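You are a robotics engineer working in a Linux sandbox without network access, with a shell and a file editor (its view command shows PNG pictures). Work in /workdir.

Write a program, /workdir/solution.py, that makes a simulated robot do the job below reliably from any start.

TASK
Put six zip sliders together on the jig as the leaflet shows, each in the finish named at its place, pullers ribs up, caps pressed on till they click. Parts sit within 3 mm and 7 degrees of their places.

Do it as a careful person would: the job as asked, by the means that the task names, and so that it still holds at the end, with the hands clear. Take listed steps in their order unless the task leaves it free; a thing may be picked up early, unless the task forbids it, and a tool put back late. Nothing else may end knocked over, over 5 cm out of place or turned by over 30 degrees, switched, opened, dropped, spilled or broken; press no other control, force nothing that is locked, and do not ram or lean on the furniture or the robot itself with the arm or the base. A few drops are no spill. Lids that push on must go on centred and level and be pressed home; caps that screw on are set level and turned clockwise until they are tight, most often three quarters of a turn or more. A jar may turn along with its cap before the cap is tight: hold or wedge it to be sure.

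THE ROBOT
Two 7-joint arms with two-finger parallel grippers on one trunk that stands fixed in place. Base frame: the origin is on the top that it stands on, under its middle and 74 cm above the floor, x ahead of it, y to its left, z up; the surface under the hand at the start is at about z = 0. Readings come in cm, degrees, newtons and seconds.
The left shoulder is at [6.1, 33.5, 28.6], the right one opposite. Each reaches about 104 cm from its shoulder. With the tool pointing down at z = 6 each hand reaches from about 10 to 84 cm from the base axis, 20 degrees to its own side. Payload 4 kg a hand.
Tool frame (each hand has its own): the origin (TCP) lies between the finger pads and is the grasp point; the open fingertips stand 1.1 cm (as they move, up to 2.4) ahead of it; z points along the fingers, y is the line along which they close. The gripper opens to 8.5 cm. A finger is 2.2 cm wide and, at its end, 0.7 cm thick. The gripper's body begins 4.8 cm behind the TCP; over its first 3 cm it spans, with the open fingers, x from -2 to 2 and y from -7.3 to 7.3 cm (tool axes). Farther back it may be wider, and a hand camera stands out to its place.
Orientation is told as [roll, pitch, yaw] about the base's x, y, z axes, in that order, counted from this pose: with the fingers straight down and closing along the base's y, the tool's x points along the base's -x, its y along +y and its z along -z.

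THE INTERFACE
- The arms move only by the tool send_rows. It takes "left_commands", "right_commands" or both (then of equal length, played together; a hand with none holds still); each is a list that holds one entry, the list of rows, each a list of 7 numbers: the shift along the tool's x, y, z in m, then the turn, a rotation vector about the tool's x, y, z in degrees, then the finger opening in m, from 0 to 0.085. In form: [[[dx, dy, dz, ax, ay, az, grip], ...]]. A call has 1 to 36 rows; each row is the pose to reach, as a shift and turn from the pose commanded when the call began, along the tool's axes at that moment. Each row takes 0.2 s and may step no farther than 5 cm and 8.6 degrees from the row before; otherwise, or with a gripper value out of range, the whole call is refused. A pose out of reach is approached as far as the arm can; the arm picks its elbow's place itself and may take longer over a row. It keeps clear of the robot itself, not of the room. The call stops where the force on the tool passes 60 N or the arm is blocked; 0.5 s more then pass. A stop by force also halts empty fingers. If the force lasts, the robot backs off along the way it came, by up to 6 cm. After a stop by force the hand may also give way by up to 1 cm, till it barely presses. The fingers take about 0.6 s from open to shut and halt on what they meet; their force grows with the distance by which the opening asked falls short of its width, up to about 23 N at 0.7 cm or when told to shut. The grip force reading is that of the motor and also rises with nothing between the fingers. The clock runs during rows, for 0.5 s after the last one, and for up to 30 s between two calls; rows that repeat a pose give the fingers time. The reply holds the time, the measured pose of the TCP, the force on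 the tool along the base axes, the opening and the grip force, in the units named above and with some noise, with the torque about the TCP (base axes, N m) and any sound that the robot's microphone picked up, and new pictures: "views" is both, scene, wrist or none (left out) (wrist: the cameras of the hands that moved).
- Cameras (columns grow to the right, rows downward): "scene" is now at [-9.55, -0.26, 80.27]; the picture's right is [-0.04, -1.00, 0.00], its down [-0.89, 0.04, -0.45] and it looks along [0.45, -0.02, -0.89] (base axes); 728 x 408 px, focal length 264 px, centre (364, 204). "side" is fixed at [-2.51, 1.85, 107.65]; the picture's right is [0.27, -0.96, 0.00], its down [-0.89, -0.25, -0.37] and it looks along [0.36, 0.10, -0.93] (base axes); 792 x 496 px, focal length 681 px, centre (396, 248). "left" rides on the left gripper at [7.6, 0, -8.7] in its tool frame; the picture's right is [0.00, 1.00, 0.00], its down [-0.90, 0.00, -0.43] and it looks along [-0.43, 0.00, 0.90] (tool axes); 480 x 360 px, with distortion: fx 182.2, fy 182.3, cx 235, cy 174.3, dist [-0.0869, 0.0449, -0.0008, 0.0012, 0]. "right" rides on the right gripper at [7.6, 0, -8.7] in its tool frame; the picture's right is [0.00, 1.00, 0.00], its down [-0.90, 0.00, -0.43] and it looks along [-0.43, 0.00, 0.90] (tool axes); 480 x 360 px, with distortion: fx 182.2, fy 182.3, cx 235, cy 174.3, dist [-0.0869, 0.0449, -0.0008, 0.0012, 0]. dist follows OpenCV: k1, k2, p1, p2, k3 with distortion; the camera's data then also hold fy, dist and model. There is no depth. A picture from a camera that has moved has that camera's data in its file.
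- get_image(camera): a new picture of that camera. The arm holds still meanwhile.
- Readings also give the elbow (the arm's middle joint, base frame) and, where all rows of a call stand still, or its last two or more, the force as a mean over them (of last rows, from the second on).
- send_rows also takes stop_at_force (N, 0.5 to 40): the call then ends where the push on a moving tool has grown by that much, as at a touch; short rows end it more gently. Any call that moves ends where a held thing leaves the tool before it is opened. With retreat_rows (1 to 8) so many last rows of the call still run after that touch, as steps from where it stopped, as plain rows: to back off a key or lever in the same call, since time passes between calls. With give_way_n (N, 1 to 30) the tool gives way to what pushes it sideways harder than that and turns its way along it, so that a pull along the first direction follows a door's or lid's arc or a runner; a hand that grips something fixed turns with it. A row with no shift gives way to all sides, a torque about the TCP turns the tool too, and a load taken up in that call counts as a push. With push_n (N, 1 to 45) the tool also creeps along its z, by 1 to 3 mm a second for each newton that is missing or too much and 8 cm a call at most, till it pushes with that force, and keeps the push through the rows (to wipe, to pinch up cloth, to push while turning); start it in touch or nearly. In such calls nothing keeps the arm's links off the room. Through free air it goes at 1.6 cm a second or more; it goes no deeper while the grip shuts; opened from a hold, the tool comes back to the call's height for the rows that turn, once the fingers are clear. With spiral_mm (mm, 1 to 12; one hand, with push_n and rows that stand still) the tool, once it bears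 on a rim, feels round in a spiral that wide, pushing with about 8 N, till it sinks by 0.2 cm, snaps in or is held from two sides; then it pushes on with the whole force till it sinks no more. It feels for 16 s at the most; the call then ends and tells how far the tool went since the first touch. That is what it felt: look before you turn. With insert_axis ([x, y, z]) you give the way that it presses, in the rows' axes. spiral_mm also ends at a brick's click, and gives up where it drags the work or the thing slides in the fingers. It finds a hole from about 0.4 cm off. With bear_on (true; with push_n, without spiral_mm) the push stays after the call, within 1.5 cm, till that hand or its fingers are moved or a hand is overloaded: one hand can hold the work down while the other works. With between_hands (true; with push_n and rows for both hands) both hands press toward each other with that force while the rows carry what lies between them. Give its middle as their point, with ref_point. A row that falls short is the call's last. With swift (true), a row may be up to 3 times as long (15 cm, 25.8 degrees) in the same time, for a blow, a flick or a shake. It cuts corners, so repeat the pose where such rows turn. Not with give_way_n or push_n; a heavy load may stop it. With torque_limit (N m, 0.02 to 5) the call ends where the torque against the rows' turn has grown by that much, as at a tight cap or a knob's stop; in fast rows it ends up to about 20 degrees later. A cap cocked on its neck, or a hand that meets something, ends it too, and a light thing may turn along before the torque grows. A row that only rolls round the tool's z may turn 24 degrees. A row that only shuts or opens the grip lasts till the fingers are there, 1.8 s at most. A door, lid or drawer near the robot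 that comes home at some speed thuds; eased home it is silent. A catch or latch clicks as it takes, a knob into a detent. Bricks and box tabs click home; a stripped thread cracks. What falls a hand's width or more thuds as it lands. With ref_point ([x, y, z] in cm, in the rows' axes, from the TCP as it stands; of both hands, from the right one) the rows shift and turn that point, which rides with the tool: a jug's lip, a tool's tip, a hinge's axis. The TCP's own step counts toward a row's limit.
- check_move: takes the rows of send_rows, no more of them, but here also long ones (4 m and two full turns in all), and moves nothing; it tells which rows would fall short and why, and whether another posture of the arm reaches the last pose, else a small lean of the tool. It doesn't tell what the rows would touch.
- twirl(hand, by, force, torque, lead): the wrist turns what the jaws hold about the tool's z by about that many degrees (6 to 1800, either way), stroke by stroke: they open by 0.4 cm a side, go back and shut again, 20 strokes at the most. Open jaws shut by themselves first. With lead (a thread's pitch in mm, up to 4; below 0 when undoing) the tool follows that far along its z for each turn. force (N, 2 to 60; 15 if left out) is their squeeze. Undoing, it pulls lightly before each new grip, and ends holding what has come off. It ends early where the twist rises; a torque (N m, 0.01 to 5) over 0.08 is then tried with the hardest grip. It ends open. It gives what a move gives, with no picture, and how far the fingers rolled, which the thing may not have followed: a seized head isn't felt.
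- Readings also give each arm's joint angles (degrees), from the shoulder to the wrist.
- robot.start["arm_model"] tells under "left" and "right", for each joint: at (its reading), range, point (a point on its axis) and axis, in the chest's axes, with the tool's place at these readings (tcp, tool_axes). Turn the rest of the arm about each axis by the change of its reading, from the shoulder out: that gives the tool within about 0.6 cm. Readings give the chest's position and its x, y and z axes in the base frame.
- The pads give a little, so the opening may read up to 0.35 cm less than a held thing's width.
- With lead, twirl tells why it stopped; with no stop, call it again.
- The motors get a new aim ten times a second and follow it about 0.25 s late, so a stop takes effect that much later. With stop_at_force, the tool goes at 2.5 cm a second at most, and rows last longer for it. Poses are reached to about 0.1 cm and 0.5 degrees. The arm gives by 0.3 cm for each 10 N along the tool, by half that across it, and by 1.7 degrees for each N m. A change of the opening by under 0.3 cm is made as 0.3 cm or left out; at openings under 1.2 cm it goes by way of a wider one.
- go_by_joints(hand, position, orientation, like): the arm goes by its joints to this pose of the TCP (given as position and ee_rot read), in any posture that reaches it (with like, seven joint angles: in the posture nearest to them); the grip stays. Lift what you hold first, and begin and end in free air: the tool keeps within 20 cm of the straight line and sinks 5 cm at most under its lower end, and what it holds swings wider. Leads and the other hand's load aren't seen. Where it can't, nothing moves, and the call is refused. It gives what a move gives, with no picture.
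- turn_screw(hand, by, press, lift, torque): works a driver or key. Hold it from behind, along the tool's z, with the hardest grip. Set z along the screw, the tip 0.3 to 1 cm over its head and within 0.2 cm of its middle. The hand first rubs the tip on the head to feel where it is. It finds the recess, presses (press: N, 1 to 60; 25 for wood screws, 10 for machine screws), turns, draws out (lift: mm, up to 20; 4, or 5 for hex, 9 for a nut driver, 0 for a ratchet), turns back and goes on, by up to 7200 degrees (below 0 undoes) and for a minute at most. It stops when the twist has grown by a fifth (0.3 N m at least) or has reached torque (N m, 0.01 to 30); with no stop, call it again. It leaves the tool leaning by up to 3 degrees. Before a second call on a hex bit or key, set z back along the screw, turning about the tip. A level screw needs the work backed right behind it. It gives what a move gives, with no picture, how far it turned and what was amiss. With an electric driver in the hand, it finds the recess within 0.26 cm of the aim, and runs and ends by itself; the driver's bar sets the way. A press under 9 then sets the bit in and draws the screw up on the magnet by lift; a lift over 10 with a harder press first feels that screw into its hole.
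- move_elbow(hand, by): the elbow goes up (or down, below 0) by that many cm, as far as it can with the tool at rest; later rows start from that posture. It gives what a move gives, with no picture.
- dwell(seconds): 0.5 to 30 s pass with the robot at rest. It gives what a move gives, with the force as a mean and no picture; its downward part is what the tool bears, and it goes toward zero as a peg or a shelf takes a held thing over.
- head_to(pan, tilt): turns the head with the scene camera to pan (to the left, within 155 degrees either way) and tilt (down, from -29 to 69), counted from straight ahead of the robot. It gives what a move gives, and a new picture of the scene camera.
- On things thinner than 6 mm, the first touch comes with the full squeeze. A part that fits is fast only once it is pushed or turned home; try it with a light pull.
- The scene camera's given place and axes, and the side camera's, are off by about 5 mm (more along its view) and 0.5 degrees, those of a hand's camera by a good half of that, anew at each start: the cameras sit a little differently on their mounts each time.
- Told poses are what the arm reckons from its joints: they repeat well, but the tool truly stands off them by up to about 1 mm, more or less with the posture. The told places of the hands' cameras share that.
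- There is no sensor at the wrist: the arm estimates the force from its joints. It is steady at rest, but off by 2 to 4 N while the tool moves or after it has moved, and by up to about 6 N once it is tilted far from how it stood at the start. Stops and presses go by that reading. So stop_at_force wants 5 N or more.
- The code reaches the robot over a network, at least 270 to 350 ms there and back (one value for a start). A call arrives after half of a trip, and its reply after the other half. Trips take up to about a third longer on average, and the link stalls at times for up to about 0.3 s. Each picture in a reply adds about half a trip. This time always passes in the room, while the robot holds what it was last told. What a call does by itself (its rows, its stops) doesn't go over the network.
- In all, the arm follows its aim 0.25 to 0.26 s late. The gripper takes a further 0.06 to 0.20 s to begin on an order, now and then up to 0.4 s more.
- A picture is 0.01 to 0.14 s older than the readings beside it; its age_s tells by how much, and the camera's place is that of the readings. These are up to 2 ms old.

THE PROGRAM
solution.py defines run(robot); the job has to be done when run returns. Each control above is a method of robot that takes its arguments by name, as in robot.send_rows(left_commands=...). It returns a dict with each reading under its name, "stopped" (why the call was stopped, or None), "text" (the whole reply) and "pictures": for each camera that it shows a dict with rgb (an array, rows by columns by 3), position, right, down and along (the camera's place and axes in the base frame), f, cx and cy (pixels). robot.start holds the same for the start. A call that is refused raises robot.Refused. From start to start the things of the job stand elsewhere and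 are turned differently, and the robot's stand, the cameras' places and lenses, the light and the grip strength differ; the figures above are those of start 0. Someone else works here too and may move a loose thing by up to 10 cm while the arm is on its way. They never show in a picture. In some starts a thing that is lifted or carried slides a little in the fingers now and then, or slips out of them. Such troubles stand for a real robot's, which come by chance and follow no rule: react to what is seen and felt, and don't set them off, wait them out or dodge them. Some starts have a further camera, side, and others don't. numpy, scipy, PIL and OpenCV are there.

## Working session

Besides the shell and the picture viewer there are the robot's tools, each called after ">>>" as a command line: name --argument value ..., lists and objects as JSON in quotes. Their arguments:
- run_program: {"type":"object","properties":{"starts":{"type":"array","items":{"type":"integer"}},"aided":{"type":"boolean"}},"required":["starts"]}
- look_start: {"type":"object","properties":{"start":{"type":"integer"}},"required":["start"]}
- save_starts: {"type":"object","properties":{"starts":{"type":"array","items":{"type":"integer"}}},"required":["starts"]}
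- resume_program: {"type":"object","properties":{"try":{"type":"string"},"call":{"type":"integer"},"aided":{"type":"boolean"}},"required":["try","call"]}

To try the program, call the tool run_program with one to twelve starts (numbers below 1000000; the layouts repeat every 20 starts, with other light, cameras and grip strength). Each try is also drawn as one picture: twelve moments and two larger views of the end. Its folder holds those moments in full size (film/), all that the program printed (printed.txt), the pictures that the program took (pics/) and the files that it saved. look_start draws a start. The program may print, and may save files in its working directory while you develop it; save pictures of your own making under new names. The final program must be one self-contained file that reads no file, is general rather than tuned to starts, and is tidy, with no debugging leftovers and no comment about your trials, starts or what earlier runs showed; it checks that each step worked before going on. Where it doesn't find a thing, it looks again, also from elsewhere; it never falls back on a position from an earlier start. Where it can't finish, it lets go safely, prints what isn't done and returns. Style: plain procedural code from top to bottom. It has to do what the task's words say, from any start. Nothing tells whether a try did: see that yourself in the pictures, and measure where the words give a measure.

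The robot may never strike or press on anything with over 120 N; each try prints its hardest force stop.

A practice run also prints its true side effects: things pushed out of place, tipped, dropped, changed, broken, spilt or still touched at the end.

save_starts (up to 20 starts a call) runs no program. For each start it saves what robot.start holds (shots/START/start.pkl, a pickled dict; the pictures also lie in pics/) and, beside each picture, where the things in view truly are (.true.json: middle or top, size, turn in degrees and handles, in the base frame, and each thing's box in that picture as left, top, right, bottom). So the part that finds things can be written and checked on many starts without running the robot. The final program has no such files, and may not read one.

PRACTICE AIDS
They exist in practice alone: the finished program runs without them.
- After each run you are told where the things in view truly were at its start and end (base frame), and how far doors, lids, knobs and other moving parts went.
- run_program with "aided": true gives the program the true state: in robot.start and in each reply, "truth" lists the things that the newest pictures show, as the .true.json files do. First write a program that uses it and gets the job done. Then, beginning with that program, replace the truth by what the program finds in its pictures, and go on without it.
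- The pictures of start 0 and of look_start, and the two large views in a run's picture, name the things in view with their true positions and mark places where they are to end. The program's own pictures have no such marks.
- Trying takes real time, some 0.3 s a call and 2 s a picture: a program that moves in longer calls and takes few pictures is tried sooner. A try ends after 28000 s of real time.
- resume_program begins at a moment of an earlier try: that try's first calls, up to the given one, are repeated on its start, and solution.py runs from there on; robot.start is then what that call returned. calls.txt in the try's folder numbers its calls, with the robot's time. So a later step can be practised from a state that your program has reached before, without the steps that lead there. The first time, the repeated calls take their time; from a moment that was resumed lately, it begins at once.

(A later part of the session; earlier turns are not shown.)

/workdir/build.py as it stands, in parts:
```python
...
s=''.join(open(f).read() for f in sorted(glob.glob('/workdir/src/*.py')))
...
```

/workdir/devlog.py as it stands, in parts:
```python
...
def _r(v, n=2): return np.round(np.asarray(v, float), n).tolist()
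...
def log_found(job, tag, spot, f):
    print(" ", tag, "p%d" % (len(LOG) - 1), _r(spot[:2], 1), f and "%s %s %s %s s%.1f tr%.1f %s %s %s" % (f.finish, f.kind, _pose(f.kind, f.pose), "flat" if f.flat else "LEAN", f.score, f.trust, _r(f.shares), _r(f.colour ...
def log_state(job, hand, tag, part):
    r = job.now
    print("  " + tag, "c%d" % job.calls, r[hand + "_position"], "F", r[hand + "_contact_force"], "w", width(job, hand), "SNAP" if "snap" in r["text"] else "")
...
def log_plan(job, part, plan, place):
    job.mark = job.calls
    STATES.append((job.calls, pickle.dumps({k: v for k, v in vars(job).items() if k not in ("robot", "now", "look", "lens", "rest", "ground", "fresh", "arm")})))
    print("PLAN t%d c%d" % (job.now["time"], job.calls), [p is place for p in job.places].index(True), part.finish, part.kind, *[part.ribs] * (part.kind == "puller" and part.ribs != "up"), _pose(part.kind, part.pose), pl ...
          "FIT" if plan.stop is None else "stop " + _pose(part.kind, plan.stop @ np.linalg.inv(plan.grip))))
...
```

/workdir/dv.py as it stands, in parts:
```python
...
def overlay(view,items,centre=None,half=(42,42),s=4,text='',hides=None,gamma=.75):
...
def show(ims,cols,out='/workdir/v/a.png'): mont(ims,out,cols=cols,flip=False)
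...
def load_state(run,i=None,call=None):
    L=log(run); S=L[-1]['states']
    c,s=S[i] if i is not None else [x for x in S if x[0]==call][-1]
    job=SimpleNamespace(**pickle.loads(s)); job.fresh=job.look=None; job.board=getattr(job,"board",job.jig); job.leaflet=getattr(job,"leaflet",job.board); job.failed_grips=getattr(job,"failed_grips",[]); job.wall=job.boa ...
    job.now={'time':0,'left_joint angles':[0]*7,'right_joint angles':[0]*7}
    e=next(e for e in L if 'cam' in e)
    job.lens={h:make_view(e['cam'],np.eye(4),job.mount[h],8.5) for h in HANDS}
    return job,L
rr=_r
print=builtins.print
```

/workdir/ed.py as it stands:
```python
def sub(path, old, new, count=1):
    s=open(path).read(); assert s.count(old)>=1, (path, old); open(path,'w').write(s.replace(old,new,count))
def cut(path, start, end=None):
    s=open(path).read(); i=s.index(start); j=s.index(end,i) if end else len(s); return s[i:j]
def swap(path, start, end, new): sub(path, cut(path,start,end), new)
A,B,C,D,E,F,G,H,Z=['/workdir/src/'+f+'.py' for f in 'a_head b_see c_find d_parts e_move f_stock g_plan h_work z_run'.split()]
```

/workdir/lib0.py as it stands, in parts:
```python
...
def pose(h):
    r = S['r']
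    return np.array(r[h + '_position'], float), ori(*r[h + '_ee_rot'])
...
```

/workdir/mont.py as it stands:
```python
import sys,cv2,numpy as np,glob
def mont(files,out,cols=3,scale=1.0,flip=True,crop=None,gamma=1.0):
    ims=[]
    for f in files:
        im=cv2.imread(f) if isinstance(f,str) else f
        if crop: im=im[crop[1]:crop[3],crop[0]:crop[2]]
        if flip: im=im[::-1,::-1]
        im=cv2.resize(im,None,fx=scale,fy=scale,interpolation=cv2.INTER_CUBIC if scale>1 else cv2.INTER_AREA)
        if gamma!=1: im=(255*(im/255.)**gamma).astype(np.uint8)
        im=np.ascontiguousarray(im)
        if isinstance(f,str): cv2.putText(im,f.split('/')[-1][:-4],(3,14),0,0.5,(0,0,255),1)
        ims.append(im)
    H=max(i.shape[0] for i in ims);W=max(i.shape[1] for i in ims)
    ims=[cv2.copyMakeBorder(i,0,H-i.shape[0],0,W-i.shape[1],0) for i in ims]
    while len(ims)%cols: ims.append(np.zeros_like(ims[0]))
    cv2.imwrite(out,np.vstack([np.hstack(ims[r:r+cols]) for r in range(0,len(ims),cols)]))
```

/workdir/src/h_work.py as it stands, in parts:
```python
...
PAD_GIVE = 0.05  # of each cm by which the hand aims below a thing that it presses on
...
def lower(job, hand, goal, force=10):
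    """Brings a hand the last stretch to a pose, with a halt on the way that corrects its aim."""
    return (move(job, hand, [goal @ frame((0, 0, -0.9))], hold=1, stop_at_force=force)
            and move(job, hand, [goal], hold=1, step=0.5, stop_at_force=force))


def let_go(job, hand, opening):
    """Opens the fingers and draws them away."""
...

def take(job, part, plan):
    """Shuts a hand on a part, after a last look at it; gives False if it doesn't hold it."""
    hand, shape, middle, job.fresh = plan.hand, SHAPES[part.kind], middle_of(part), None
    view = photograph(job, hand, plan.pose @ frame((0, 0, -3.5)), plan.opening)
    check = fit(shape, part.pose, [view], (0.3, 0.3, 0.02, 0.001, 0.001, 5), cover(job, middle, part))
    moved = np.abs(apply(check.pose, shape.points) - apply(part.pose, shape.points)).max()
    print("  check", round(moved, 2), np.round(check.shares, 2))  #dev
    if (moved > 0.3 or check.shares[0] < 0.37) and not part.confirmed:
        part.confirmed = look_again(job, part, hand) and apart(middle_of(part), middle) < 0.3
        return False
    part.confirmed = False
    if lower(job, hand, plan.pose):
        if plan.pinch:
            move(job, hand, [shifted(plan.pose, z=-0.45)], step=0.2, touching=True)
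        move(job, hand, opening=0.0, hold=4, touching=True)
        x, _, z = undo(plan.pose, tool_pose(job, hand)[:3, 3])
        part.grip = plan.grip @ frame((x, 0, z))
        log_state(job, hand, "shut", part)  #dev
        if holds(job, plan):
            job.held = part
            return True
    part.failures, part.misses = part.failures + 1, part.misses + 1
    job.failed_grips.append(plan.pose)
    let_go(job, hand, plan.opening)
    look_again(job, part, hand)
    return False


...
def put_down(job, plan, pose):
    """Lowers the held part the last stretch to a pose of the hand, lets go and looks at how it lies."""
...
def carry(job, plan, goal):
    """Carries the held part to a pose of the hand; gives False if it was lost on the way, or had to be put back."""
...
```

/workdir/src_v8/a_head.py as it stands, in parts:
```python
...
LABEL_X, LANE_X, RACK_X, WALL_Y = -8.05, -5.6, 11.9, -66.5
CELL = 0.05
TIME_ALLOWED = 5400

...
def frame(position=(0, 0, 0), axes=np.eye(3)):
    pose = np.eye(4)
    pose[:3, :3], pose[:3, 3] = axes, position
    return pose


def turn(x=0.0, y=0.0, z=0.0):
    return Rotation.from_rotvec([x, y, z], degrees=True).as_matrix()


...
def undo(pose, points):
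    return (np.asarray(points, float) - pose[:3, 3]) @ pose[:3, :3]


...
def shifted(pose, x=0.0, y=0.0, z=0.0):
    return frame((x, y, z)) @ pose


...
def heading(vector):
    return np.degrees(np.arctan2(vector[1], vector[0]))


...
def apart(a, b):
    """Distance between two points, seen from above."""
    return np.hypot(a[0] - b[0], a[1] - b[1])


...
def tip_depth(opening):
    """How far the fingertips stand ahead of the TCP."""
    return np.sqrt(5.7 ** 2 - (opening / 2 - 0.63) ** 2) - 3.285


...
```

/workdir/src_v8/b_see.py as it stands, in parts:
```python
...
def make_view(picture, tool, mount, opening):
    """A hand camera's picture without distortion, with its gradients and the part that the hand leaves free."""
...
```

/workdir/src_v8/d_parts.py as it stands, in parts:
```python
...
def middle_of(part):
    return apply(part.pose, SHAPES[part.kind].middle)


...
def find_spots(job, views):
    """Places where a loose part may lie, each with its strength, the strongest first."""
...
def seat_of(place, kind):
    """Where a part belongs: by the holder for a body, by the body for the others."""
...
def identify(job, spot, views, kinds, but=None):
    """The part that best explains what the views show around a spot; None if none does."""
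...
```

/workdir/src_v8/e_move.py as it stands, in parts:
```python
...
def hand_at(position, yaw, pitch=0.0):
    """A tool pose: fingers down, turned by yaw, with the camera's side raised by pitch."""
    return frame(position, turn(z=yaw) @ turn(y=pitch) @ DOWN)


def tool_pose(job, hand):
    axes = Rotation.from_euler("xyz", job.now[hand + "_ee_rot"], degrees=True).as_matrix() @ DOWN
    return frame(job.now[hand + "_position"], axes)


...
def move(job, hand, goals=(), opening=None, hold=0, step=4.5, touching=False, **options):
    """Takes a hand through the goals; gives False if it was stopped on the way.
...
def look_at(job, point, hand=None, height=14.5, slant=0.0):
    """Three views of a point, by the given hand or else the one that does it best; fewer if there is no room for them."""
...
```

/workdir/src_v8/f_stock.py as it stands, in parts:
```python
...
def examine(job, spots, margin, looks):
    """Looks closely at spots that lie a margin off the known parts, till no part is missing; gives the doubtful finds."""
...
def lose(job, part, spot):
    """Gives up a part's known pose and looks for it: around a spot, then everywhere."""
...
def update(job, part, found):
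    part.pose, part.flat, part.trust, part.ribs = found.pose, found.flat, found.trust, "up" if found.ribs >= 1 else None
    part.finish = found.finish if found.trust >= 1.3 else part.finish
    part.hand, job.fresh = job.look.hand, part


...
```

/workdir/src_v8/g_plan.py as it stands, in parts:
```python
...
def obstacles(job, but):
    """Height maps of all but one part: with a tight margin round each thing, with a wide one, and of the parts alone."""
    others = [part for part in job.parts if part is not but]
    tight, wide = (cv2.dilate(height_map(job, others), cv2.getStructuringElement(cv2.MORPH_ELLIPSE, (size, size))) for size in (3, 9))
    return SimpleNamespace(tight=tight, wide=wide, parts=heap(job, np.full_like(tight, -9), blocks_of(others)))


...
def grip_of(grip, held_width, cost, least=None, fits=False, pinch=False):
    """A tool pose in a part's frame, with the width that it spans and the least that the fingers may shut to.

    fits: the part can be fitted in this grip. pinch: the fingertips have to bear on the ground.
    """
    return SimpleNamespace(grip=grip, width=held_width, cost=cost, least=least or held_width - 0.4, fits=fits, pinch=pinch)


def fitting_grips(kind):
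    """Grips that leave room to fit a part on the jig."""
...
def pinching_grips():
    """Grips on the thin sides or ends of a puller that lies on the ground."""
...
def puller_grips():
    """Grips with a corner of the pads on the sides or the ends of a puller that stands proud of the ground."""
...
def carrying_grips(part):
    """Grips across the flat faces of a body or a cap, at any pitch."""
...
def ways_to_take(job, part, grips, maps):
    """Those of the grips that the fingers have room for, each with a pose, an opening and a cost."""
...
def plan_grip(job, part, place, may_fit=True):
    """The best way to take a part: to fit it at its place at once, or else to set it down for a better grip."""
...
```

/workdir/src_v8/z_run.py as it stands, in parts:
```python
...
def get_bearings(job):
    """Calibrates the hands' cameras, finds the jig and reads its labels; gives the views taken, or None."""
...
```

```bash
cd /workdir; cat src/g_plan.py; cat dv.py | head -80; cat mkres.py
```

```text
# ---------------------------------------------------------------- choosing grips

FACES = {"body": [(1, 1.72, box_corners(np.linspace(0.4, 1.65, 6), [0], np.linspace(0.05, 1.05, 6))),
                  (0, 3.4, box_corners([0], np.linspace(-0.65, 0.65, 6), np.linspace(0.05, 1.05, 6)))],
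         "cap": [(1, 0.88, box_corners(np.linspace(-0.95, 0.95, 8), [0], np.linspace(0.1, 0.7, 5))),
                 (0, 2.06, box_corners([0], np.linspace(-0.36, 0.36, 5), np.linspace(0.1, 0.7, 5)))]}
BODY_BULGE = box_corners((-1.2, -0.8, -0.4, 0.0, 0.2), [0], (0.1, 0.5, 1.0))
END_PITCHES = (-42, -36, -28, -15, 15, 35, 50, 62, 68)
TIPPING = {"body": (48, 100), "puller": (40, 40), "cap": (28, 112)}  # let go at less tilt, a part falls upright, or on its side


def finger_points(opening, held_width):
    """Points on the hand's lower side, as the fingers go from an opening to a width."""
    points = []
    for gap in np.linspace(held_width + 0.35, opening, 3):
        points.append(box_corners(np.linspace(-1.1, 1.1, 8), gap / 2 + np.array([0.02, 0.4, 0.8]), [tip_depth(gap)]))
    tip, half = tip_depth(opening), opening / 2
    points += [box_corners((-1.1, 1.1), (half, half + 0.8), tip - np.array([0.4, 0.8, 1.3, 2.0, 3.0])),
               box_corners((-0.8, 0, 0.8), [half + 1.1], [tip - 0.7]), box_corners((-0.9, 0, 0.9), [half + 1.7], [tip - 2.0]),
               box_corners((-1.6, 0, 1.6), [half + 3.4], [tip - 3.5]), box_corners((-2.1, 2.1), (1, 3, 5, 7.4), [-4.8]),
               box_corners((-4.0, 4.0), (1, 3), (-7.0, -9.5)), box_corners([9.5], [2.0], (-7.5, -10.0))]
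    points = np.vstack(points)
    return np.vstack([points, points * (1, -1, 1)])


def obstacles(job, but):
    """Height maps of all but one part: with a tight margin round each thing, with a wide one, and of the parts alone."""
    others = [part for part in job.parts if part is not but]
    tight, wide = (cv2.dilate(height_map(job, others), cv2.getStructuringElement(cv2.MORPH_ELLIPSE, (size, size))) for size in (3, 9))
    return SimpleNamespace(tight=tight, wide=wide, parts=heap(job, np.full_like(tight, -9), blocks_of(others)))


def headroom(job, height, poses, points):
    points = apply_all(poses, points)
    return (points[..., 2] - height[cells_of(job, points)]).min(1)


def on_pad_corner(point, yaw, pitch, held_width):
    """The tool pose that puts the lower corner of the pads at a point."""
    axes = hand_at((0, 0, 0), yaw, pitch)[:3, :3]
    return frame(point - axes @ (math.copysign(1.1, -pitch), 0, tip_depth(held_width)), axes)


def grip_of(grip, held_width, cost, least=None, fits=False, pinch=False):
    """A tool pose in a part's frame, with the width that it spans and the least that the fingers may shut to.

    fits: the part can be fitted in this grip. pinch: the fingertips have to bear on the ground.
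    """
    return SimpleNamespace(grip=grip, width=held_width, cost=cost, least=least or held_width - 0.4, fits=fits, pinch=pinch)


def fitting_grips(kind):
    """Grips that leave room to fit a part on the jig."""
    if kind == "body":
        return [grip_of(hand_at((1.5, 0, 2.58), yaw), 1.72, 0.0, fits=True) for yaw in (180, 0)]
    if kind == "cap":
        return [grip_of(hand_at((0, 0, 2.61), yaw), 0.88, 0.0, fits=True) for yaw in (180, 0)]
    return [grip_of(on_pad_corner(np.array([x, 0, -depth]), yaw, side * pitch, 1.7), 1.7, cost + 0.85 - x, fits=True)
            for yaw, side in ((180, -1), (0, 1)) for x in (0.85, 0.3)
            for pitch, depth, cost in ((15, 0.35, 0.0), (15, 0.2, 2.0), (15, 0.0, 4.0), (10, 0.2, 5.0), (10, 0.0, 7.0))]


def pinching_grips():
    """Grips on the thin sides or ends of a puller that lies on the ground."""
    grips = [grip_of(hand_at((x, 0, 0.12 + tip_depth(1.7)), yaw), 1.7, 12 + abs(x), fits=x == 0, pinch=True)
             for yaw in (180, 0) for x in (0, -0.6, 0.6, -1.2, 1.2, -1.9, 1.9)]
    for yaw in (90, -90):
        grips += [grip_of(hand_at((0, y, 0.12 + tip_depth(6.0)), yaw), 6.0, 13 + abs(y), pinch=True) for y in (-0.6, -0.3, 0, 0.3, 0.6)]
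        grips += [grip_of(on_pad_corner(np.array([0, 0.45 * np.sign(yaw * pitch), 0.12]), yaw, pitch, 6.0), 6.0, 17, pinch=True) for pitch in (-14, 14)]
    return grips


def puller_grips():
    """Grips with a corner of the pads on the sides or the ends of a puller that stands proud of the ground."""
    grips = []
    for (depth, cost), yaw in product(((0.65, 0.0), (0.35, 0.5), (0.2, 2.5), (0.0, 4.5)), (0, 90, 180, 270)):
        on_ends = yaw % 180 == 90
        for pitch, x in product(END_PITCHES, [0]) if on_ends else product((-15, 15), np.arange(-2.4, 2.0, 0.7)):
            slope, held_width = math.tan(math.radians(abs(pitch))), 6.0 if on_ends else 1.7
            off_centre = min((depth + 0.14) * (1 / slope - slope) / 2, 0.5)
            corner = turn(z=yaw) @ (np.sign(pitch) * off_centre, 0, -depth) + (x, 0, 0)
            grips.append(grip_of(on_pad_corner(corner, yaw, pitch, held_width), held_width, 2 + cost + abs(x) / 2 + on_ends))
    return grips


def carrying_grips(part):
    """Grips across the flat faces of a body or a cap, at any pitch."""
    grips = []
    for (axis, held_width, face), sign in product(FACES[part.kind], (1, -1)):
        closing, up = sign * np.eye(3)[axis], part.pose[2, :3]
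        if abs(closing @ up) > 0.7:
            continue
        down = unit(closing * (closing @ up) - up)
        for pitch in range(-40, 41, 10):
            ahead = turn(*(closing * pitch)) @ down
            axes = np.column_stack([np.cross(closing, ahead), closing, ahead])
            for shift, depth in product(np.arange(-1.2, 1.3, 0.3), np.arange(-0.1, 0.8, 0.15)):
                grip = frame(face.mean(0) + axes @ (shift, 0, depth - tip_depth(held_width)), axes)
                covered = [(np.abs(x) < 1.05) & (z < tip_depth(held_width) - 0.05)
                           for x, _, z in (undo(grip, face).T, undo(grip, BODY_BULGE).T)]
                share = covered[0].mean()
                if share > 0.25 and not (part.kind == "body" and axis == 1 and covered[1].any()):
                    grips.append(grip_of(grip, held_width, 7 * (1 - share) + 30 * max(0.45 - share, 0) + 0.4 * abs(shift) + 0.5 * (axis == 0)))
    return grips


def loose_grips(part):
    """Grips from any side on whatever of a part stands out; it turns in the fingers as they shut."""
    shape, grips = SHAPES[part.kind], []
    for yaw, (pitch, roll) in product(range(0, 360, 15), ((0, 0), (20, 0), (-20, 0), (35, 0), (-35, 0), (-42, 0), (0, 17), (0, -17))):
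        axes = part.pose[:3, :3].T @ hand_at((0, 0, 0), yaw, pitch)[:3, :3] @ turn(x=roll)
        x, y, z = ((shape.points - shape.middle) @ axes).T
        askew = min(angle_between(np.abs(axes[:, 1]), axis) for axis in np.eye(3))
        for shift, depth in product(np.linspace(-0.7, 0.7, 5) * x.max(), (0.25, 0.45, 0.7, 1.1)):
            beside = np.abs(x - shift) < 1.1
            tip = z[beside].min() + depth
            between = beside & (z < tip)
            span = math.ceil(np.ptp(y[between]) / 0.25) * 0.25
            if between.mean() > 0.15 and 0.8 < span < 3.9:
                middle = (shift, (y[between].min() + y[between].max()) / 2, tip - tip_depth(span))
                grips.append(grip_of(frame(shape.middle + axes @ middle, axes), span, 6 + askew / 8 + abs(shift) + 2 / depth, 0.7))
    return grips


def ways_to_take(job, part, grips, maps):
    """Those of the grips that the fingers have room for, each with a pose, an opening and a cost."""
    ways = []
    for held_width in {grip.width for grip in grips}:
        group = [grip for grip in grips if grip.width == held_width]
        aligned = part.pose @ np.array([grip.grip for grip in group])
        openings = held_width + np.array([1.6, 1.1, 0.65])
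        for skew in (0,) if part.flat or group[0].least == 0.7 else (0, 12, -12, 24, -24):
            poses = aligned @ frame((0, 0, 2.0), turn(x=skew)) @ frame((0, 0, -2.0))
            failures = sum((np.abs(poses - failed) < (0.3, 0.3, 0.3, 1.2)).all((1, 2)) for failed in job.failed_grips)
            extra = 6.0 * failures + abs(skew) / 5
            if part.kind == "puller":
                pressed = np.array([shifted(pose, z=-0.45 * grip.pinch) for pose, grip in zip(poses, group)])
                extra = extra + 100 * (headroom(job, maps.parts, pressed, finger_points(held_width - 0.4, held_width - 0.75)) < 0)
            costs = []
            for opening, cost in zip(openings, (0.0, 0.7, 2.5)):
                points = finger_points(opening, held_width)
                tight, wide = (np.minimum(headroom(job, height, poses, points), headroom(job, height, poses, points - (0, 0, 1.0)))
                               for height in (maps.tight, maps.wide))
                costs.append(cost + 100 * (tight < 0.08) + 3.0 * (wide < 0.05) + extra)
            for grip, pose, options in zip(group, poses, np.transpose(costs)):
                if options.min() < 100:
                    ways.append(SimpleNamespace(**{**vars(grip), "pose": pose, "opening": openings[options.argmin()], "cost": grip.cost + options.min()}))
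    return ways


def in_lane(place, part):
    """Whether a body stands before its holder, or on it, so that it can be slid home."""
    x, y, z = undo(place.holder, part.pose[:3, 3])
    return part.flat and -7.2 < x < -1 and abs(y) < 0.8 and abs(z) < 0.3 and angle_between(part.pose[:3, 0], place.holder[:3, 0]) < 20


def way_to_set_down(job, hand, part, way, place, maps):
    """The best pose in which to let go of a part for a new grip, and its cost."""
    shape = SHAPES[part.kind]
    if part.kind == "puller":
        spots = np.vstack([apply(job.board, [(RACK_X, y, 0) for y in np.arange(-13, 13.1, 2.6)]),
                           apply(job.jig, [(-5.8, y, 0) for y in (-12, -6, 0, 6, 12)])])
    else:
        spots = apply(job.jig, [(LANE_X, y, 0) for y in np.arange(-14, 14.1, 2.8)])
    spot_costs = np.minimum(apart(spots.T, place.holder[:3, 3]) - 5.5, 20) / 6
    if part.kind == "body":
        spot_costs += 4 * (spot_costs > 0.05)
    if part.kind == "puller":
        spot_costs = 5.0 * (np.arange(len(spots)) > 10) + apart(spots.T, middle_of(part)) / 8
    if part.kind != "body":
        spot_costs += sum(3 * (apart(spots.T, stop) < 1.5) for stop in part.stops)
    for other in job.parts:
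        if other is not part and not other.seated:
            spot_costs += 100 * (apart(spots.T, middle_of(other)) < 4.2)
    upright = np.degrees(np.arctan2(way.grip[2, 0], -way.grip[2, 2]))
    pitches = {float(np.clip(upright + np.clip(-upright, -by, by), -30, 65)) for by in (0, 12, 24, 36)} | {np.clip(upright, -30, 55)}
    if part.ribs == "down":
        pitches |= {pitch for pitch in END_PITCHES if abs(pitch - upright) > 102}
    turns = np.array([hand_at((0, 0, 0), heading(job.jig[:, 0]) + yaw, pitch) for pitch in pitches for yaw in range(0, 360, 30)])
    poses = np.tile(turns, (len(spots), 1, 1))
    body = undo(way.grip, shape.points[::4])
    poses[:, :3, 3] = np.repeat(spots, len(turns), axis=0) - apply_all(poses, undo(way.grip, shape.middle)[None])[:, 0]
    gaps = headroom(job, job.ground, poses, body)
    lifts = np.maximum(0.04 - gaps, 0.08 - headroom(job, maps.wide, poses, finger_points(way.width + 1.0, way.width)))
    if part.kind == "puller":
        lifts = np.where(lifts + gaps < 0.5, 0.04 - gaps, lifts)
    poses[:, 2, 3] += lifts
    lying = poses @ np.linalg.inv(way.grip)
    tilts = np.degrees(np.arccos(np.clip(lying[:, 2, 2], -1, 1)))
    yaws = wrap(heading(lying[:, :3, 0].T) - heading(job.jig[:, 0]))
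    yaws = np.abs(wrap(2 * yaws) / 2 if part.kind == "cap" else yaws)
    to_turn = (tilts[:, None] > TIPPING[part.kind]).sum(1)
    if part.ribs == "down":
        to_turn, tilts = 0, np.where(tilts > 102, 2 * np.maximum(120 - tilts, 0), 300 + 2 * tilts)
    off_ends = shape.middle + [(side * (shape.size[0] / 2 + gap), y, z) for side in (-1, 1) for gap in (0.5, 1.3) for y, z in COMPASS]
    cramped = (maps.wide[cells_of(job, apply_all(lying, off_ends))] > PLATE_TOP + 0.1).any(1)
    costs = np.repeat(spot_costs, len(turns)) + strain(job, hand, poses) + 6 * (lifts + gaps) + tilts / 10 + 100 * (headroom(job, maps.tight, poses, body) < -0.1)
    costs += np.where(to_turn, 22 * to_turn + 20 * np.abs(lying[:, 2, 0]) + 12 * cramped, yaws / 45 + 3 * (yaws > 10))
    return poses[costs.argmin()], costs.min()


def best_way(job, part, place, ways, maps):
    """The cheapest of these ways to take a part, with the hand for it and any stop at which to set the part down."""
    best = None
    for hand in HANDS if ways else ():
        poses = np.array([way.pose for way in ways])
        costs = np.maximum(strain(job, hand, poses), strain(job, hand, poses @ frame((0, 0, -3.5))))
        costs += [way.cost + 1.0 * (hand != part.hand) for way in ways]
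        for index in np.argsort(costs + [6 * (not way.fits) for way in ways])[:150]:
            way, cost = ways[index], costs[index]
            if cost > (100 if best is None else best.cost - 6 * (not way.fits)):
                continue
            stop, onward = None, 100
            if way.fits:
                onward = strain(job, hand, (seat_of(place, part.kind) @ way.grip)[None])[0]
            if onward >= 100:
                stop, onward = way_to_set_down(job, hand, part, way, place, maps)
                onward += 6
            if cost + onward < (100 if best is None else best.cost):
                best = SimpleNamespace(**{**vars(way), "hand": hand, "stop": stop, "cost": cost + onward})
    return best


def plan_grip(job, part, place, may_fit=True):
    """The best way to take a part: to fit it at its place at once, or else to set it down for a better grip."""
    maps = obstacles(job, part)
    grips = fitting_grips(part.kind) + (puller_grips() + pinching_grips() if part.kind == "puller" else carrying_grips(part))
    ways = ways_to_take(job, part, grips, maps)
    if part.kind == "body":
        on_tongue = undo(place.holder, part.pose[:3, 3])[0] > -4.1
        may_fit &= in_lane(place, part) and (on_tongue or not part.regrip)
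    else:
        may_fit &= (part.ribs == "up" if part.kind == "puller" else part.flat) and not part.regrip
    for way in ways:
        way.fits &= may_fit
    plan = best_way(job, part, place, ways, maps)
    if plan is None or plan.cost > 35 + 30 * (part.pose[2, 2] < -0.5 or part.ribs == "down") or part.misses > 1:
        plan = best_way(job, part, place, ways + ways_to_take(job, part, loose_grips(part), maps), maps)
    points = apply(part.pose, SHAPES[part.kind].points)
    if plan is not None and (maps.parts[cells_of(job, points)] > points[:, 2].max() + 0.15).mean() > 0.1:
        plan.cost += 25
    return plan
"""dev helpers on top of the src pieces"""
import os,glob,pickle,time,sys
os.environ['OMP_NUM_THREADS']='1';os.environ['OPENBLAS_NUM_THREADS']='1'
for _f in sorted(glob.glob('/workdir/src/[a-y]_*.py')): exec(compile(open(_f).read(),_f,'exec'))
from mont import mont
cv2.setNumThreads(1)
RUNS=sorted(glob.glob('/workdir/runs/007_*'))+sorted(glob.glob('/workdir/runs/016_*'))
def log(r):
    f=open(r+'/log.pkl','rb'); L=[]
    while f.peek(1): L.append(pickle.load(f))
    return L[0] if isinstance(L[0],list) else L
NOMINAL=frame(CAMERA_AT,CAMERA_AXES)
def overlay(view,items,centre=None,half=(42,42),s=4,text='',hides=None,gamma=.75):
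    if centre is None: centre=apply(items[0][1],items[0][0].middle)
    u=np.clip(project(view,centre).round().astype(int),half,np.array([480,360])-half); o=u-half
    im=view.rgb[o[1]:u[1]+half[1],o[0]:u[0]+half[0],::-1]
    im=cv2.resize(np.ascontiguousarray(im),None,fx=s,fy=s,interpolation=cv2.INTER_CUBIC); im=(255*(im/255.)**gamma).astype(np.uint8)
    for shape,pose in items:
        g=in_sight(shape,pose,view,hides or nothing)
        for i,ol in zip(g.seen,g.outline):
            a,b=[((project(view,apply(pose,shape.points[i]+k*shape.tangents[i]))-o+.5)*s-.5)*16 for k in(-.25,.25)]
            cv2.line(im,tuple(a.astype(int).tolist()),tuple(b.astype(int).tolist()),(255,0,255) if ol else (255,255,0),1,cv2.LINE_AA,4)
    im=np.ascontiguousarray(im[::-1,::-1])
    for k,t in enumerate(text.split('\n')): cv2.putText(im,t,(2,12+13*k),0,0.42,(0,0,255),1,cv2.LINE_AA)
    return im
def show(ims,cols,out='/workdir/v/a.png'): mont(ims,out,cols=cols,flip=False)
np.set_printoptions(precision=2,suppress=True,linewidth=200)
exec(open('/workdir/devlog.py').read())
SH={'left':np.array([6.1,33.5,28.6]),'right':np.array([6.1,-33.5,28.6])}
def fake_job(jig):
    job=SimpleNamespace(wall=jig[1,3]+WALL_Y,jig=jig,board=jig,leaflet=jig,failed_grips=[],examined=[],rounds=0,clicked=False,parts=[],false=[],held=None,shoulder=SH,now={'time':0},calls=0)
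    job.places=[SimpleNamespace(y=y,holder=jig@frame((0,y,0)),finish=f,parts={},hand=None) for y,f in zip(HOLDER_YS,'gold black silver black silver gold'.split())]
    note_supports(job); return job
def load_state(run,i=None,call=None):
    L=log(run); S=L[-1]['states']
    c,s=S[i] if i is not None else [x for x in S if x[0]==call][-1]
    job=SimpleNamespace(**pickle.loads(s)); job.fresh=job.look=None; job.board=getattr(job,"board",job.jig); job.leaflet=getattr(job,"leaflet",job.board); job.failed_grips=getattr(job,"failed_grips",[]); job.wall=job.board[1,3]+WALL_Y; job.chest=[0,0,28.56]; job.arm=L[-1].get("model"); [setattr(p,"stops",getattr(p,"stops",[])) for p in job.parts]; [setattr(p,"ribs",getattr(p,"ribs","up" if p.kind=="puller" else None)) for p in job.parts]; note_supports(job)
    job.now={'time':0,'left_joint angles':[0]*7,'right_joint angles':[0]*7}
    e=next(e for e in L if 'cam' in e)
    job.lens={h:make_view(e['cam'],np.eye(4),job.mount[h],8.5) for h in HANDS}
    return job,L
rr=_r
print=builtins.print
"""mkres.py RUN CALL [extra.py...] : builds solution.py that goes on from a saved state"""
import sys,base64,zlib,subprocess
from dv import *
job,L=load_state(sys.argv[1],call=int(sys.argv[2]))
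d={k:v for k,v in vars(job).items() if k not in('now','rest','ground')}
d['lens']={h:SimpleNamespace(pose=v.pose,focal=v.focal,centre=v.centre,free=v.free) for h,v in job.lens.items()}
open('/tmp/res.py','w').write('''

import base64, zlib
def begin(robot):
    job = SimpleNamespace(**pickle.loads(zlib.decompress(base64.b64decode(%r))))
    job.robot, job.now = robot, robot.start
    upgrade(job)
    note_supports(job)
    return job
def upgrade(job): pass
def get_bearings(job): return []
_take_stock = take_stock
def take_stock(job, views, doubts=()):
    if views: _take_stock(job, views, doubts)
'''%base64.b64encode(zlib.compress(pickle.dumps(d))))
subprocess.run(['python','build.py','/tmp/res.py']+sys.argv[3:])
```

```bash
cd /workdir; cat > t71.py <<'E'
from dv import *
run='runs/037_start248'
job,L=load_state(run,call=379)
ims=[]
for i in (153,154,155,157,158,159,161,162,163):
    e=L[i]; v=make_view(e['cam'],e['tool'],job.mount[e['hand']],e['width'])
    c={153:(39.6,6.3,2.1),157:(39.9,11.1,2.0),161:(28.7,-9.9,3.3)}[max(k for k in (153,157,161) if k<=i)]
    ims.append(overlay(v,[],centre=np.array(c),half=(55,55),s=4,text='p%d'%i))
show(ims,3)
for p in job.parts:
    if p.kind=='puller' and not p.seated: print(p.finish,rr(middle_of(p)),round(heading(p.pose[:,0])),p.flat)
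part=[p for p in job.parts if p.kind=='puller' and p.finish=='silver' and not p.seated][0]
plan=plan_grip(job,part,job.places[4]); print(plan.width,plan.least,plan.cost,rr(plan.grip))
maps=obstacles(job,part)
grips = fitting_grips(part.kind) + puller_grips() + pinching_grips()
print(len(ways_to_take(job,part,grips,maps)))
E
python t71.py
```

```text
gold [39.51, 6.11, 1.93] -3 True
silver [39.6, 6.31, 2.19] -14 True
3.25 0.7 24.439246777003916 [[0.82, 0.48, 0.3, 0.44], [0.45, -0.88, 0.17, -0.24], [0.34, -0.0, -0.94, 2.18], [0.0, 0.0, 0.0, 1.0]]
0
```

View /workdir/v/a.png

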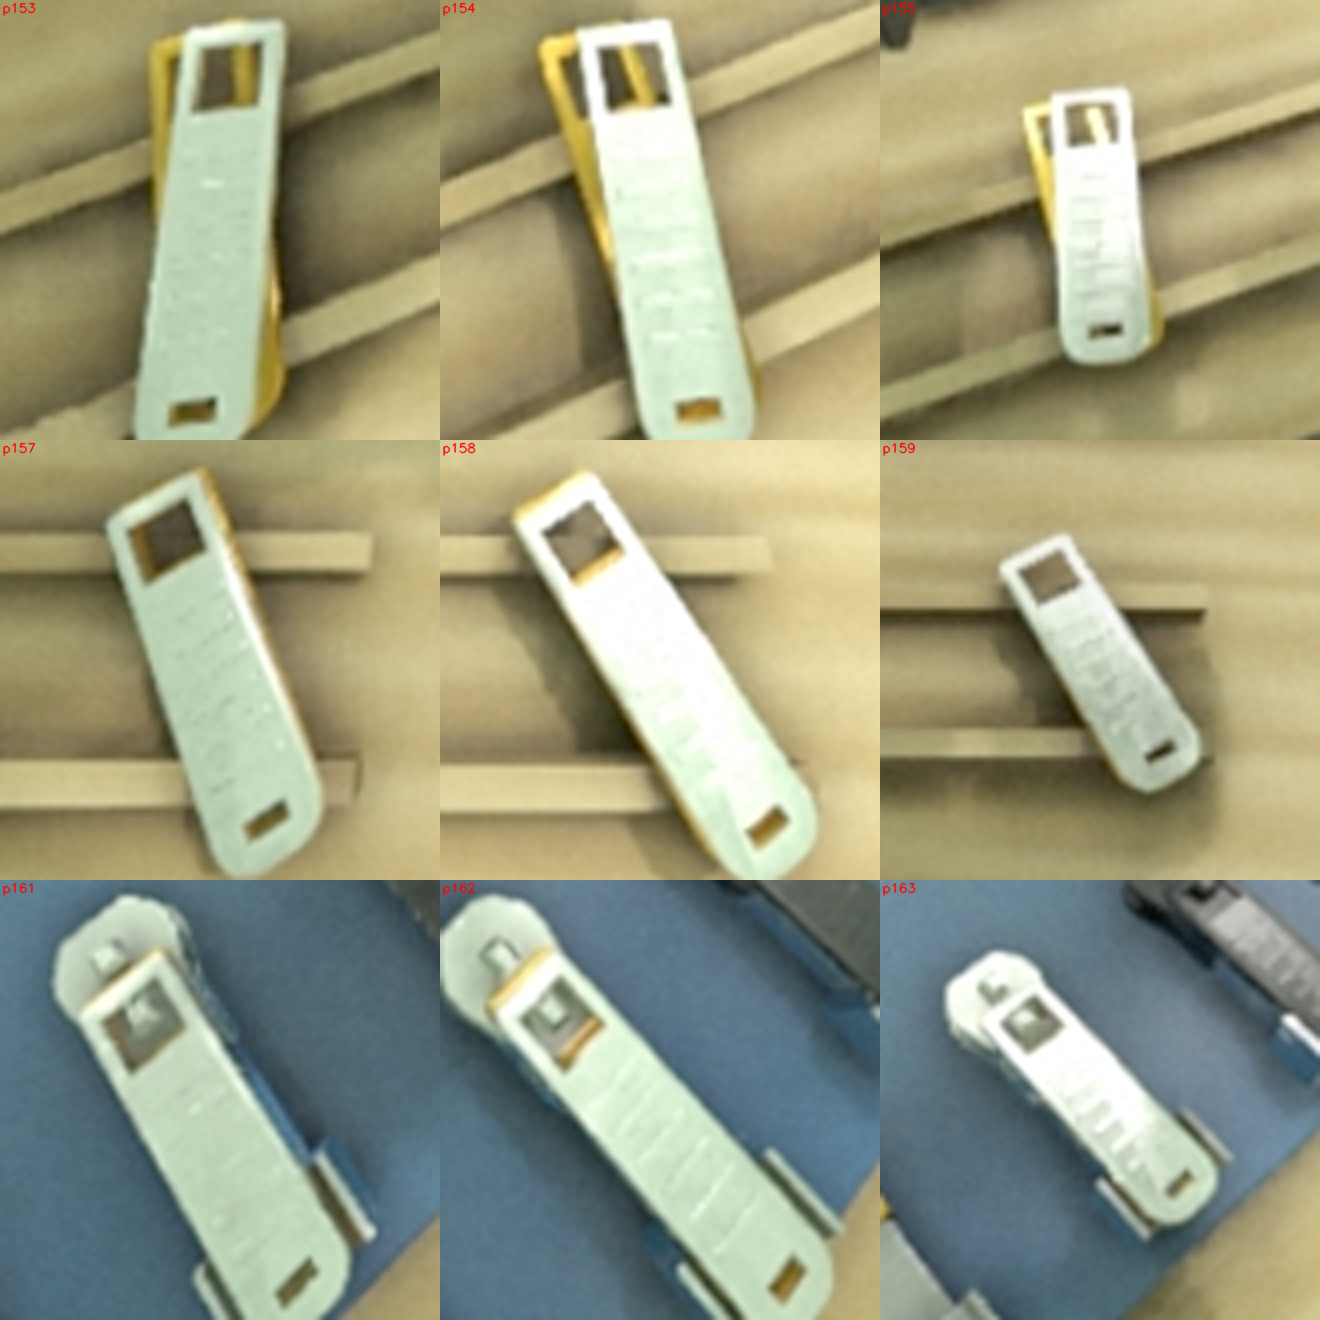

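```bash
cd /workdir; for f in x4.py x5.py x6.py; do echo "# $f"; cat $f; done; cat build.py; ls runs | awk -F_ '{print $1}' | uniq -c | tail -12
```

```text
# x4.py

def assemble(job):
    hand = min(HANDS, key=lambda h: job.now[h + "_position"][2])
    job.aim[hand] = tool_pose(job, hand); job.opening[hand] = 0.0
    place = min(job.places, key=lambda p: apart(p.holder[:3, 3], job.aim[hand][:3, 3]))
    part = min(job.parts, key=lambda p: (p.kind != "cap" or p.seated or p.finish != place.finish))
    job.clicked = True
    press_cap(job, part, place, hand)
    look_at(job, place.holder[:3, 3], hand)
    measure_place(job, SimpleNamespace(**{**vars(place), "parts": {k: v for k, v in place.parts.items() if k != "cap"}}))
def upgrade(job): job.clicked = False; job.held = None
# x5.py

def assemble(job):
    global log_call
    lc = log_call
    def log_call(job, hand, aim): job.calls += 1
    hand = min(HANDS, key=lambda h: job.now[h + "_position"][2])
    job.aim[hand] = tool_pose(job, hand); job.opening[hand] = 0.0
    top = shifted(job.aim[hand], z=-2.54)
    job.clicked = True
    ease_cap(job, hand, top)
    print("clicked", job.clicked)
    rng = np.random.default_rng(1)
    goal0 = shifted(top, z=2.61 - 0.83 - tip_depth(0.0))
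    move(job, hand, [shifted(goal0, z=0.9)], hold=1)
    for i in range(72):
        mode = (-0.05, 0.03, "lift")[i % 3]
        move(job, hand, [shifted(goal0, z=0.5)], hold=1)
        move(job, hand, [shifted(goal0, z=0.14)], hold=1, step=0.3, touching=True)
        move(job, hand, opening=0.0, hold=4, touching=True)
        w, zs = width(job, hand), tool_pose(job, hand)[2, 3] - goal0[2, 3]
        c0 = job.clicked
        for lift in (0.5, 0.7, 0.9, 1.1):
            if job.clicked: move(job, hand, [shifted(goal0, z=lift)], hold=1, step=0.2, touching=True)
        off = rng.uniform(-1, 1, 2) * (0.15, 0.1)
        goal = shifted(goal0, *off) @ frame((0, 0, 0), turn(z=rng.uniform(-2, 2)))
        move(job, hand, [shifted(goal, z=0.36)], hold=1, touching=True)
        move(job, hand, [shifted(goal, z=0.05)], hold=2, step=0.2, touching=True)
        h, F, c1 = tool_pose(job, hand)[2, 3] - goal[2, 3], job.now[hand + "_contact_force"], job.clicked
        move(job, hand, [shifted(tool_pose(job, hand), z=max(0.03, 0.28 - h) if mode == "lift" else mode)], touching=True)
        h2, F2 = tool_pose(job, hand)[2, 3] - goal[2, 3], job.now[hand + "_contact_force"][2]
        move(job, hand, opening=2.2, hold=3, touching=True)
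        print(i, mode, _r(off), "w", w, "zs %.2f h %.2f" % (zs, h), F, "h2 %.2f" % h2, F2, "C0" * c0, "C1" * c1, "SNAP" * job.clicked)
        if w < 0.5: break
    move(job, hand, [shifted(goal0, z=3)], hold=1)
def upgrade(job): job.clicked = False; job.held = None
# x6.py

def assemble(job):
    hand0 = min(HANDS, key=lambda h: job.now[h + "_position"][2])
    job.aim[hand0] = tool_pose(job, hand0); job.opening[hand0] = 0.0
    def truth(place, hand):
        move(job, hand, views="wrist")
        print("   T", [(t["name"].split()[-1], t["centre"], t["yaw"], t["tilt"]) for t in job.now.get("truth") or [] if abs(t["centre"][1] - place.holder[1, 3]) < 1 and t["centre"][0] < 36])
    for hand, i in (("left", 1), ("right", 1), ("right", 0), ("left", 2)):
        place = job.places[i]
        look_at(job, place.holder[:3, 3] + (-1, 0, 0), hand)
        cap = place.parts.pop("cap"); cap.seated = False
        measure_place(job, place)
        seat_part(job, place, cap)
        for yaw in (180, 0):
            top = seat_of(place, "cap") @ hand_at((0, 0, 0.83 + tip_depth(0.0)), yaw)
            if strain(job, hand, top[None])[0] > 50: continue
            print(hand, i, yaw, _r(place.holder[:3, 3]))
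            travel(job, hand, shifted(top, z=2.5), 2.2, hold=2)
            for back in (0.4, 0.0):
                if back:
                    grip = shifted(top, z=-0.45)
                    move(job, hand, [shifted(grip, z=1.5)], opening=2.2, hold=3)
                    move(job, hand, [grip], hold=1, step=0.4, touching=True)
                    move(job, hand, opening=0.0, hold=4, touching=True)
                    move(job, hand, [shifted(grip, x=-back)], hold=1, step=0.2, touching=True)
                    let_go(job, hand, 2.2)
                    move(job, hand, [shifted(top, z=2.5)], opening=0.0, hold=4)
                    truth(place, hand)
                move(job, hand, [shifted(top, z=2.5)], hold=1)
                nudge_home(job, place, hand)
                truth(place, hand)
def upgrade(job): job.clicked = False; job.held = None
import glob,sys
s=''.join(open(f).read() for f in sorted(glob.glob('/workdir/src/*.py')))
if 'final' in sys.argv: s=''.join(l for l in s.splitlines(True) if not l.rstrip().endswith('#dev'))
else:
    s+=open('/workdir/devlog.py').read()
    for f in sys.argv[1:]: s+=open(f).read()
open('/workdir/solution.py','w').write(s); compile(s,'solution.py','exec'); print(len(s.splitlines()),'lines')
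     10 026
     10 027
     10 028
      1 029
      1 030
      1 031
     10 032
      1 033
     12 034
     12 035
     12 036
     12 037
```

```bash
cd /workdir; cat > e16.py <<'E'
from ed import *
sub(G,'''def grip_of(grip, held_width, cost, least=None, fits=False, pinch=False):''','''def grip_of(grip, held_width, cost, least=None, fits=False, pinch=False, by_touch=False):''')
sub(G,'''pinch: the fingertips have to bear on the ground.
    """
    return SimpleNamespace(grip=grip, width=held_width, cost=cost, least=least or held_width - 0.4, fits=fits, pinch=pinch)''',
'''pinch: the fingertips have to bear on the ground.
    by_touch: the part's height has to be felt first.
    """
    return SimpleNamespace(grip=grip, width=held_width, cost=cost, least=least or held_width - 0.4, fits=fits, pinch=pinch, by_touch=by_touch)''')
sub(G,'''def puller_grips():''','''def shallow_grips():
    """Grips on the thin sides of a puller that lies flat on another, with the fingertips just clear of that one."""
    return [grip_of(hand_at((x, 0, 0.14 + tip_depth(1.7)), yaw), 1.7, 16 + 2 * abs(x), by_touch=True) for yaw in (180, 0) for x in (0, -0.6, 0.6)]


def puller_grips():''')
sub(G,'''(puller_grips() + pinching_grips() if part.kind == "puller" else carrying_grips(part))
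''','''(puller_grips() + pinching_grips() if part.kind == "puller" else carrying_grips(part))
    if part.kind == "puller" and part.pose[2, 2] > 0.997:
        grips += shallow_grips()
''')
sub(H,'''def take(job, part, plan):''','''def feel_puller(job, plan):
    """Touches a puller's top with the shut fingertips, and sets the height of a shallow grip by that."""
    hand, top = plan.hand, shifted(plan.pose, z=0.14 + tip_depth(0.0) - tip_depth(plan.width))
    move(job, hand, [shifted(top, z=1.5)], opening=0.0, hold=4)
    move(job, hand, [shifted(top, z=-0.2)], hold=2, step=0.3, touching=True)
    height = tool_pose(job, hand)[2, 3] - top[2, 3] + PAD_GIVE * 0.2
    log_state(job, hand, "felt %.2f" % height, None)  #dev
    plan.pose = shifted(plan.pose, z=height - 0.04)
    move(job, hand, [shifted(top, z=1.5)], step=0.8)
    move(job, hand, opening=plan.opening, hold=4)


def take(job, part, plan):''')
sub(H,'''    part.confirmed = False
    if lower(job, hand, plan.pose):''','''    part.confirmed = False
    if plan.by_touch:
        feel_puller(job, plan)
    if lower(job, hand, plan.pose):''')
sub(A,'TIME_ALLOWED = 5400','TIME_ALLOWED = 3600')
E
python e16.py; cat > x7.py <<'E'

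def assemble(job):
    global missing
    views = get_bearings(job)
    _missing = missing
    def missing(job): return {m for m in _missing(job) if m[0] == "puller"}
    spots = [spot for strength, spot in find_spots(job, views) if strength > 0.012 and abs(undo(job.jig, spot)[0] - RACK_X) < 3.5 and abs(undo(job.jig, spot)[1]) < 16]
    examine(job, sorted(spots, key=lambda s: -s[1]), 0.9, 9)
    print("pullers", len(job.parts))
    rng = np.random.default_rng(int(abs(job.jig[0, 3] * 1e5)))
    for place in job.places:
        place.parts["body"] = SimpleNamespace(kind="body", pose=seat_of(place, "body"))
    for trial in range(4):
        if job.now["time"] > 900: break
        flat = sorted([p for p in job.parts if p.flat and p.kind == "puller" and abs(undo(job.jig, middle_of(p))[0] - RACK_X) < 1.5], key=lambda p: middle_of(p)[1])
        k = rng.integers(len(flat) - 1)
        a, b = (flat[k], flat[k + 1]) if rng.random() < 0.5 else (flat[k + 1], flat[k])
        place = job.places[2]
        a.regrip = False
        plan = plan_grip(job, a, place)
        if plan is None or not take(job, a, plan): continue
        off = rng.uniform(-1, 1, 3) * ((0.5, 0.4, 12), (1.0, 0.8, 25), (0.3, 0.2, 4), (1.2, 1.3, 30))[trial]
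        if not carry(job, plan, b.pose @ frame((off[0], off[1], 1.0), turn(z=off[2])) @ a.grip): continue
        let_go(job, plan.hand, 3.0)
        print("== STACK", a.finish, "on", b.finish, _r(middle_of(b)), _r(off))
        lose(job, a, middle_of(b))
        tops = [p for p in job.parts if p is not b and apart(middle_of(p), middle_of(b)) < 3.5]
        if not tops: print("NOT FOUND"); return
        a = tops[0]
        for attempt in range(3):
            plan = plan_grip(job, a, place, may_fit=False)
            log_plan(job, a, plan, place)
            print("   by_touch", plan and plan.by_touch)
            if plan is None or not any(p is a for p in job.parts): break
            if take(job, a, plan) and carry(job, plan, shifted(plan.stop, z=0.9)):
                put_down(job, plan, plan.stop)
                break
        found = identify(job, middle_of(b), look_at(job, middle_of(b)), ["puller"], b)
        log_found(job, "LOWER", middle_of(b), found)
        if not found: return
        update(job, b, found)
E
python build.py x7.py; python t71.py
```

```text
1959 lines
gold [39.51, 6.11, 1.93] -3 True
silver [39.6, 6.31, 2.19] -14 True
1.7 1.2999999999999998 22.93848894929237 [[1.0, -0.0, 0.0, 0.0], [-0.0, -1.0, 0.0, 0.0], [0.0, 0.0, -1.0, 2.55], [0.0, 0.0, 0.0, 1.0]]
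0
```

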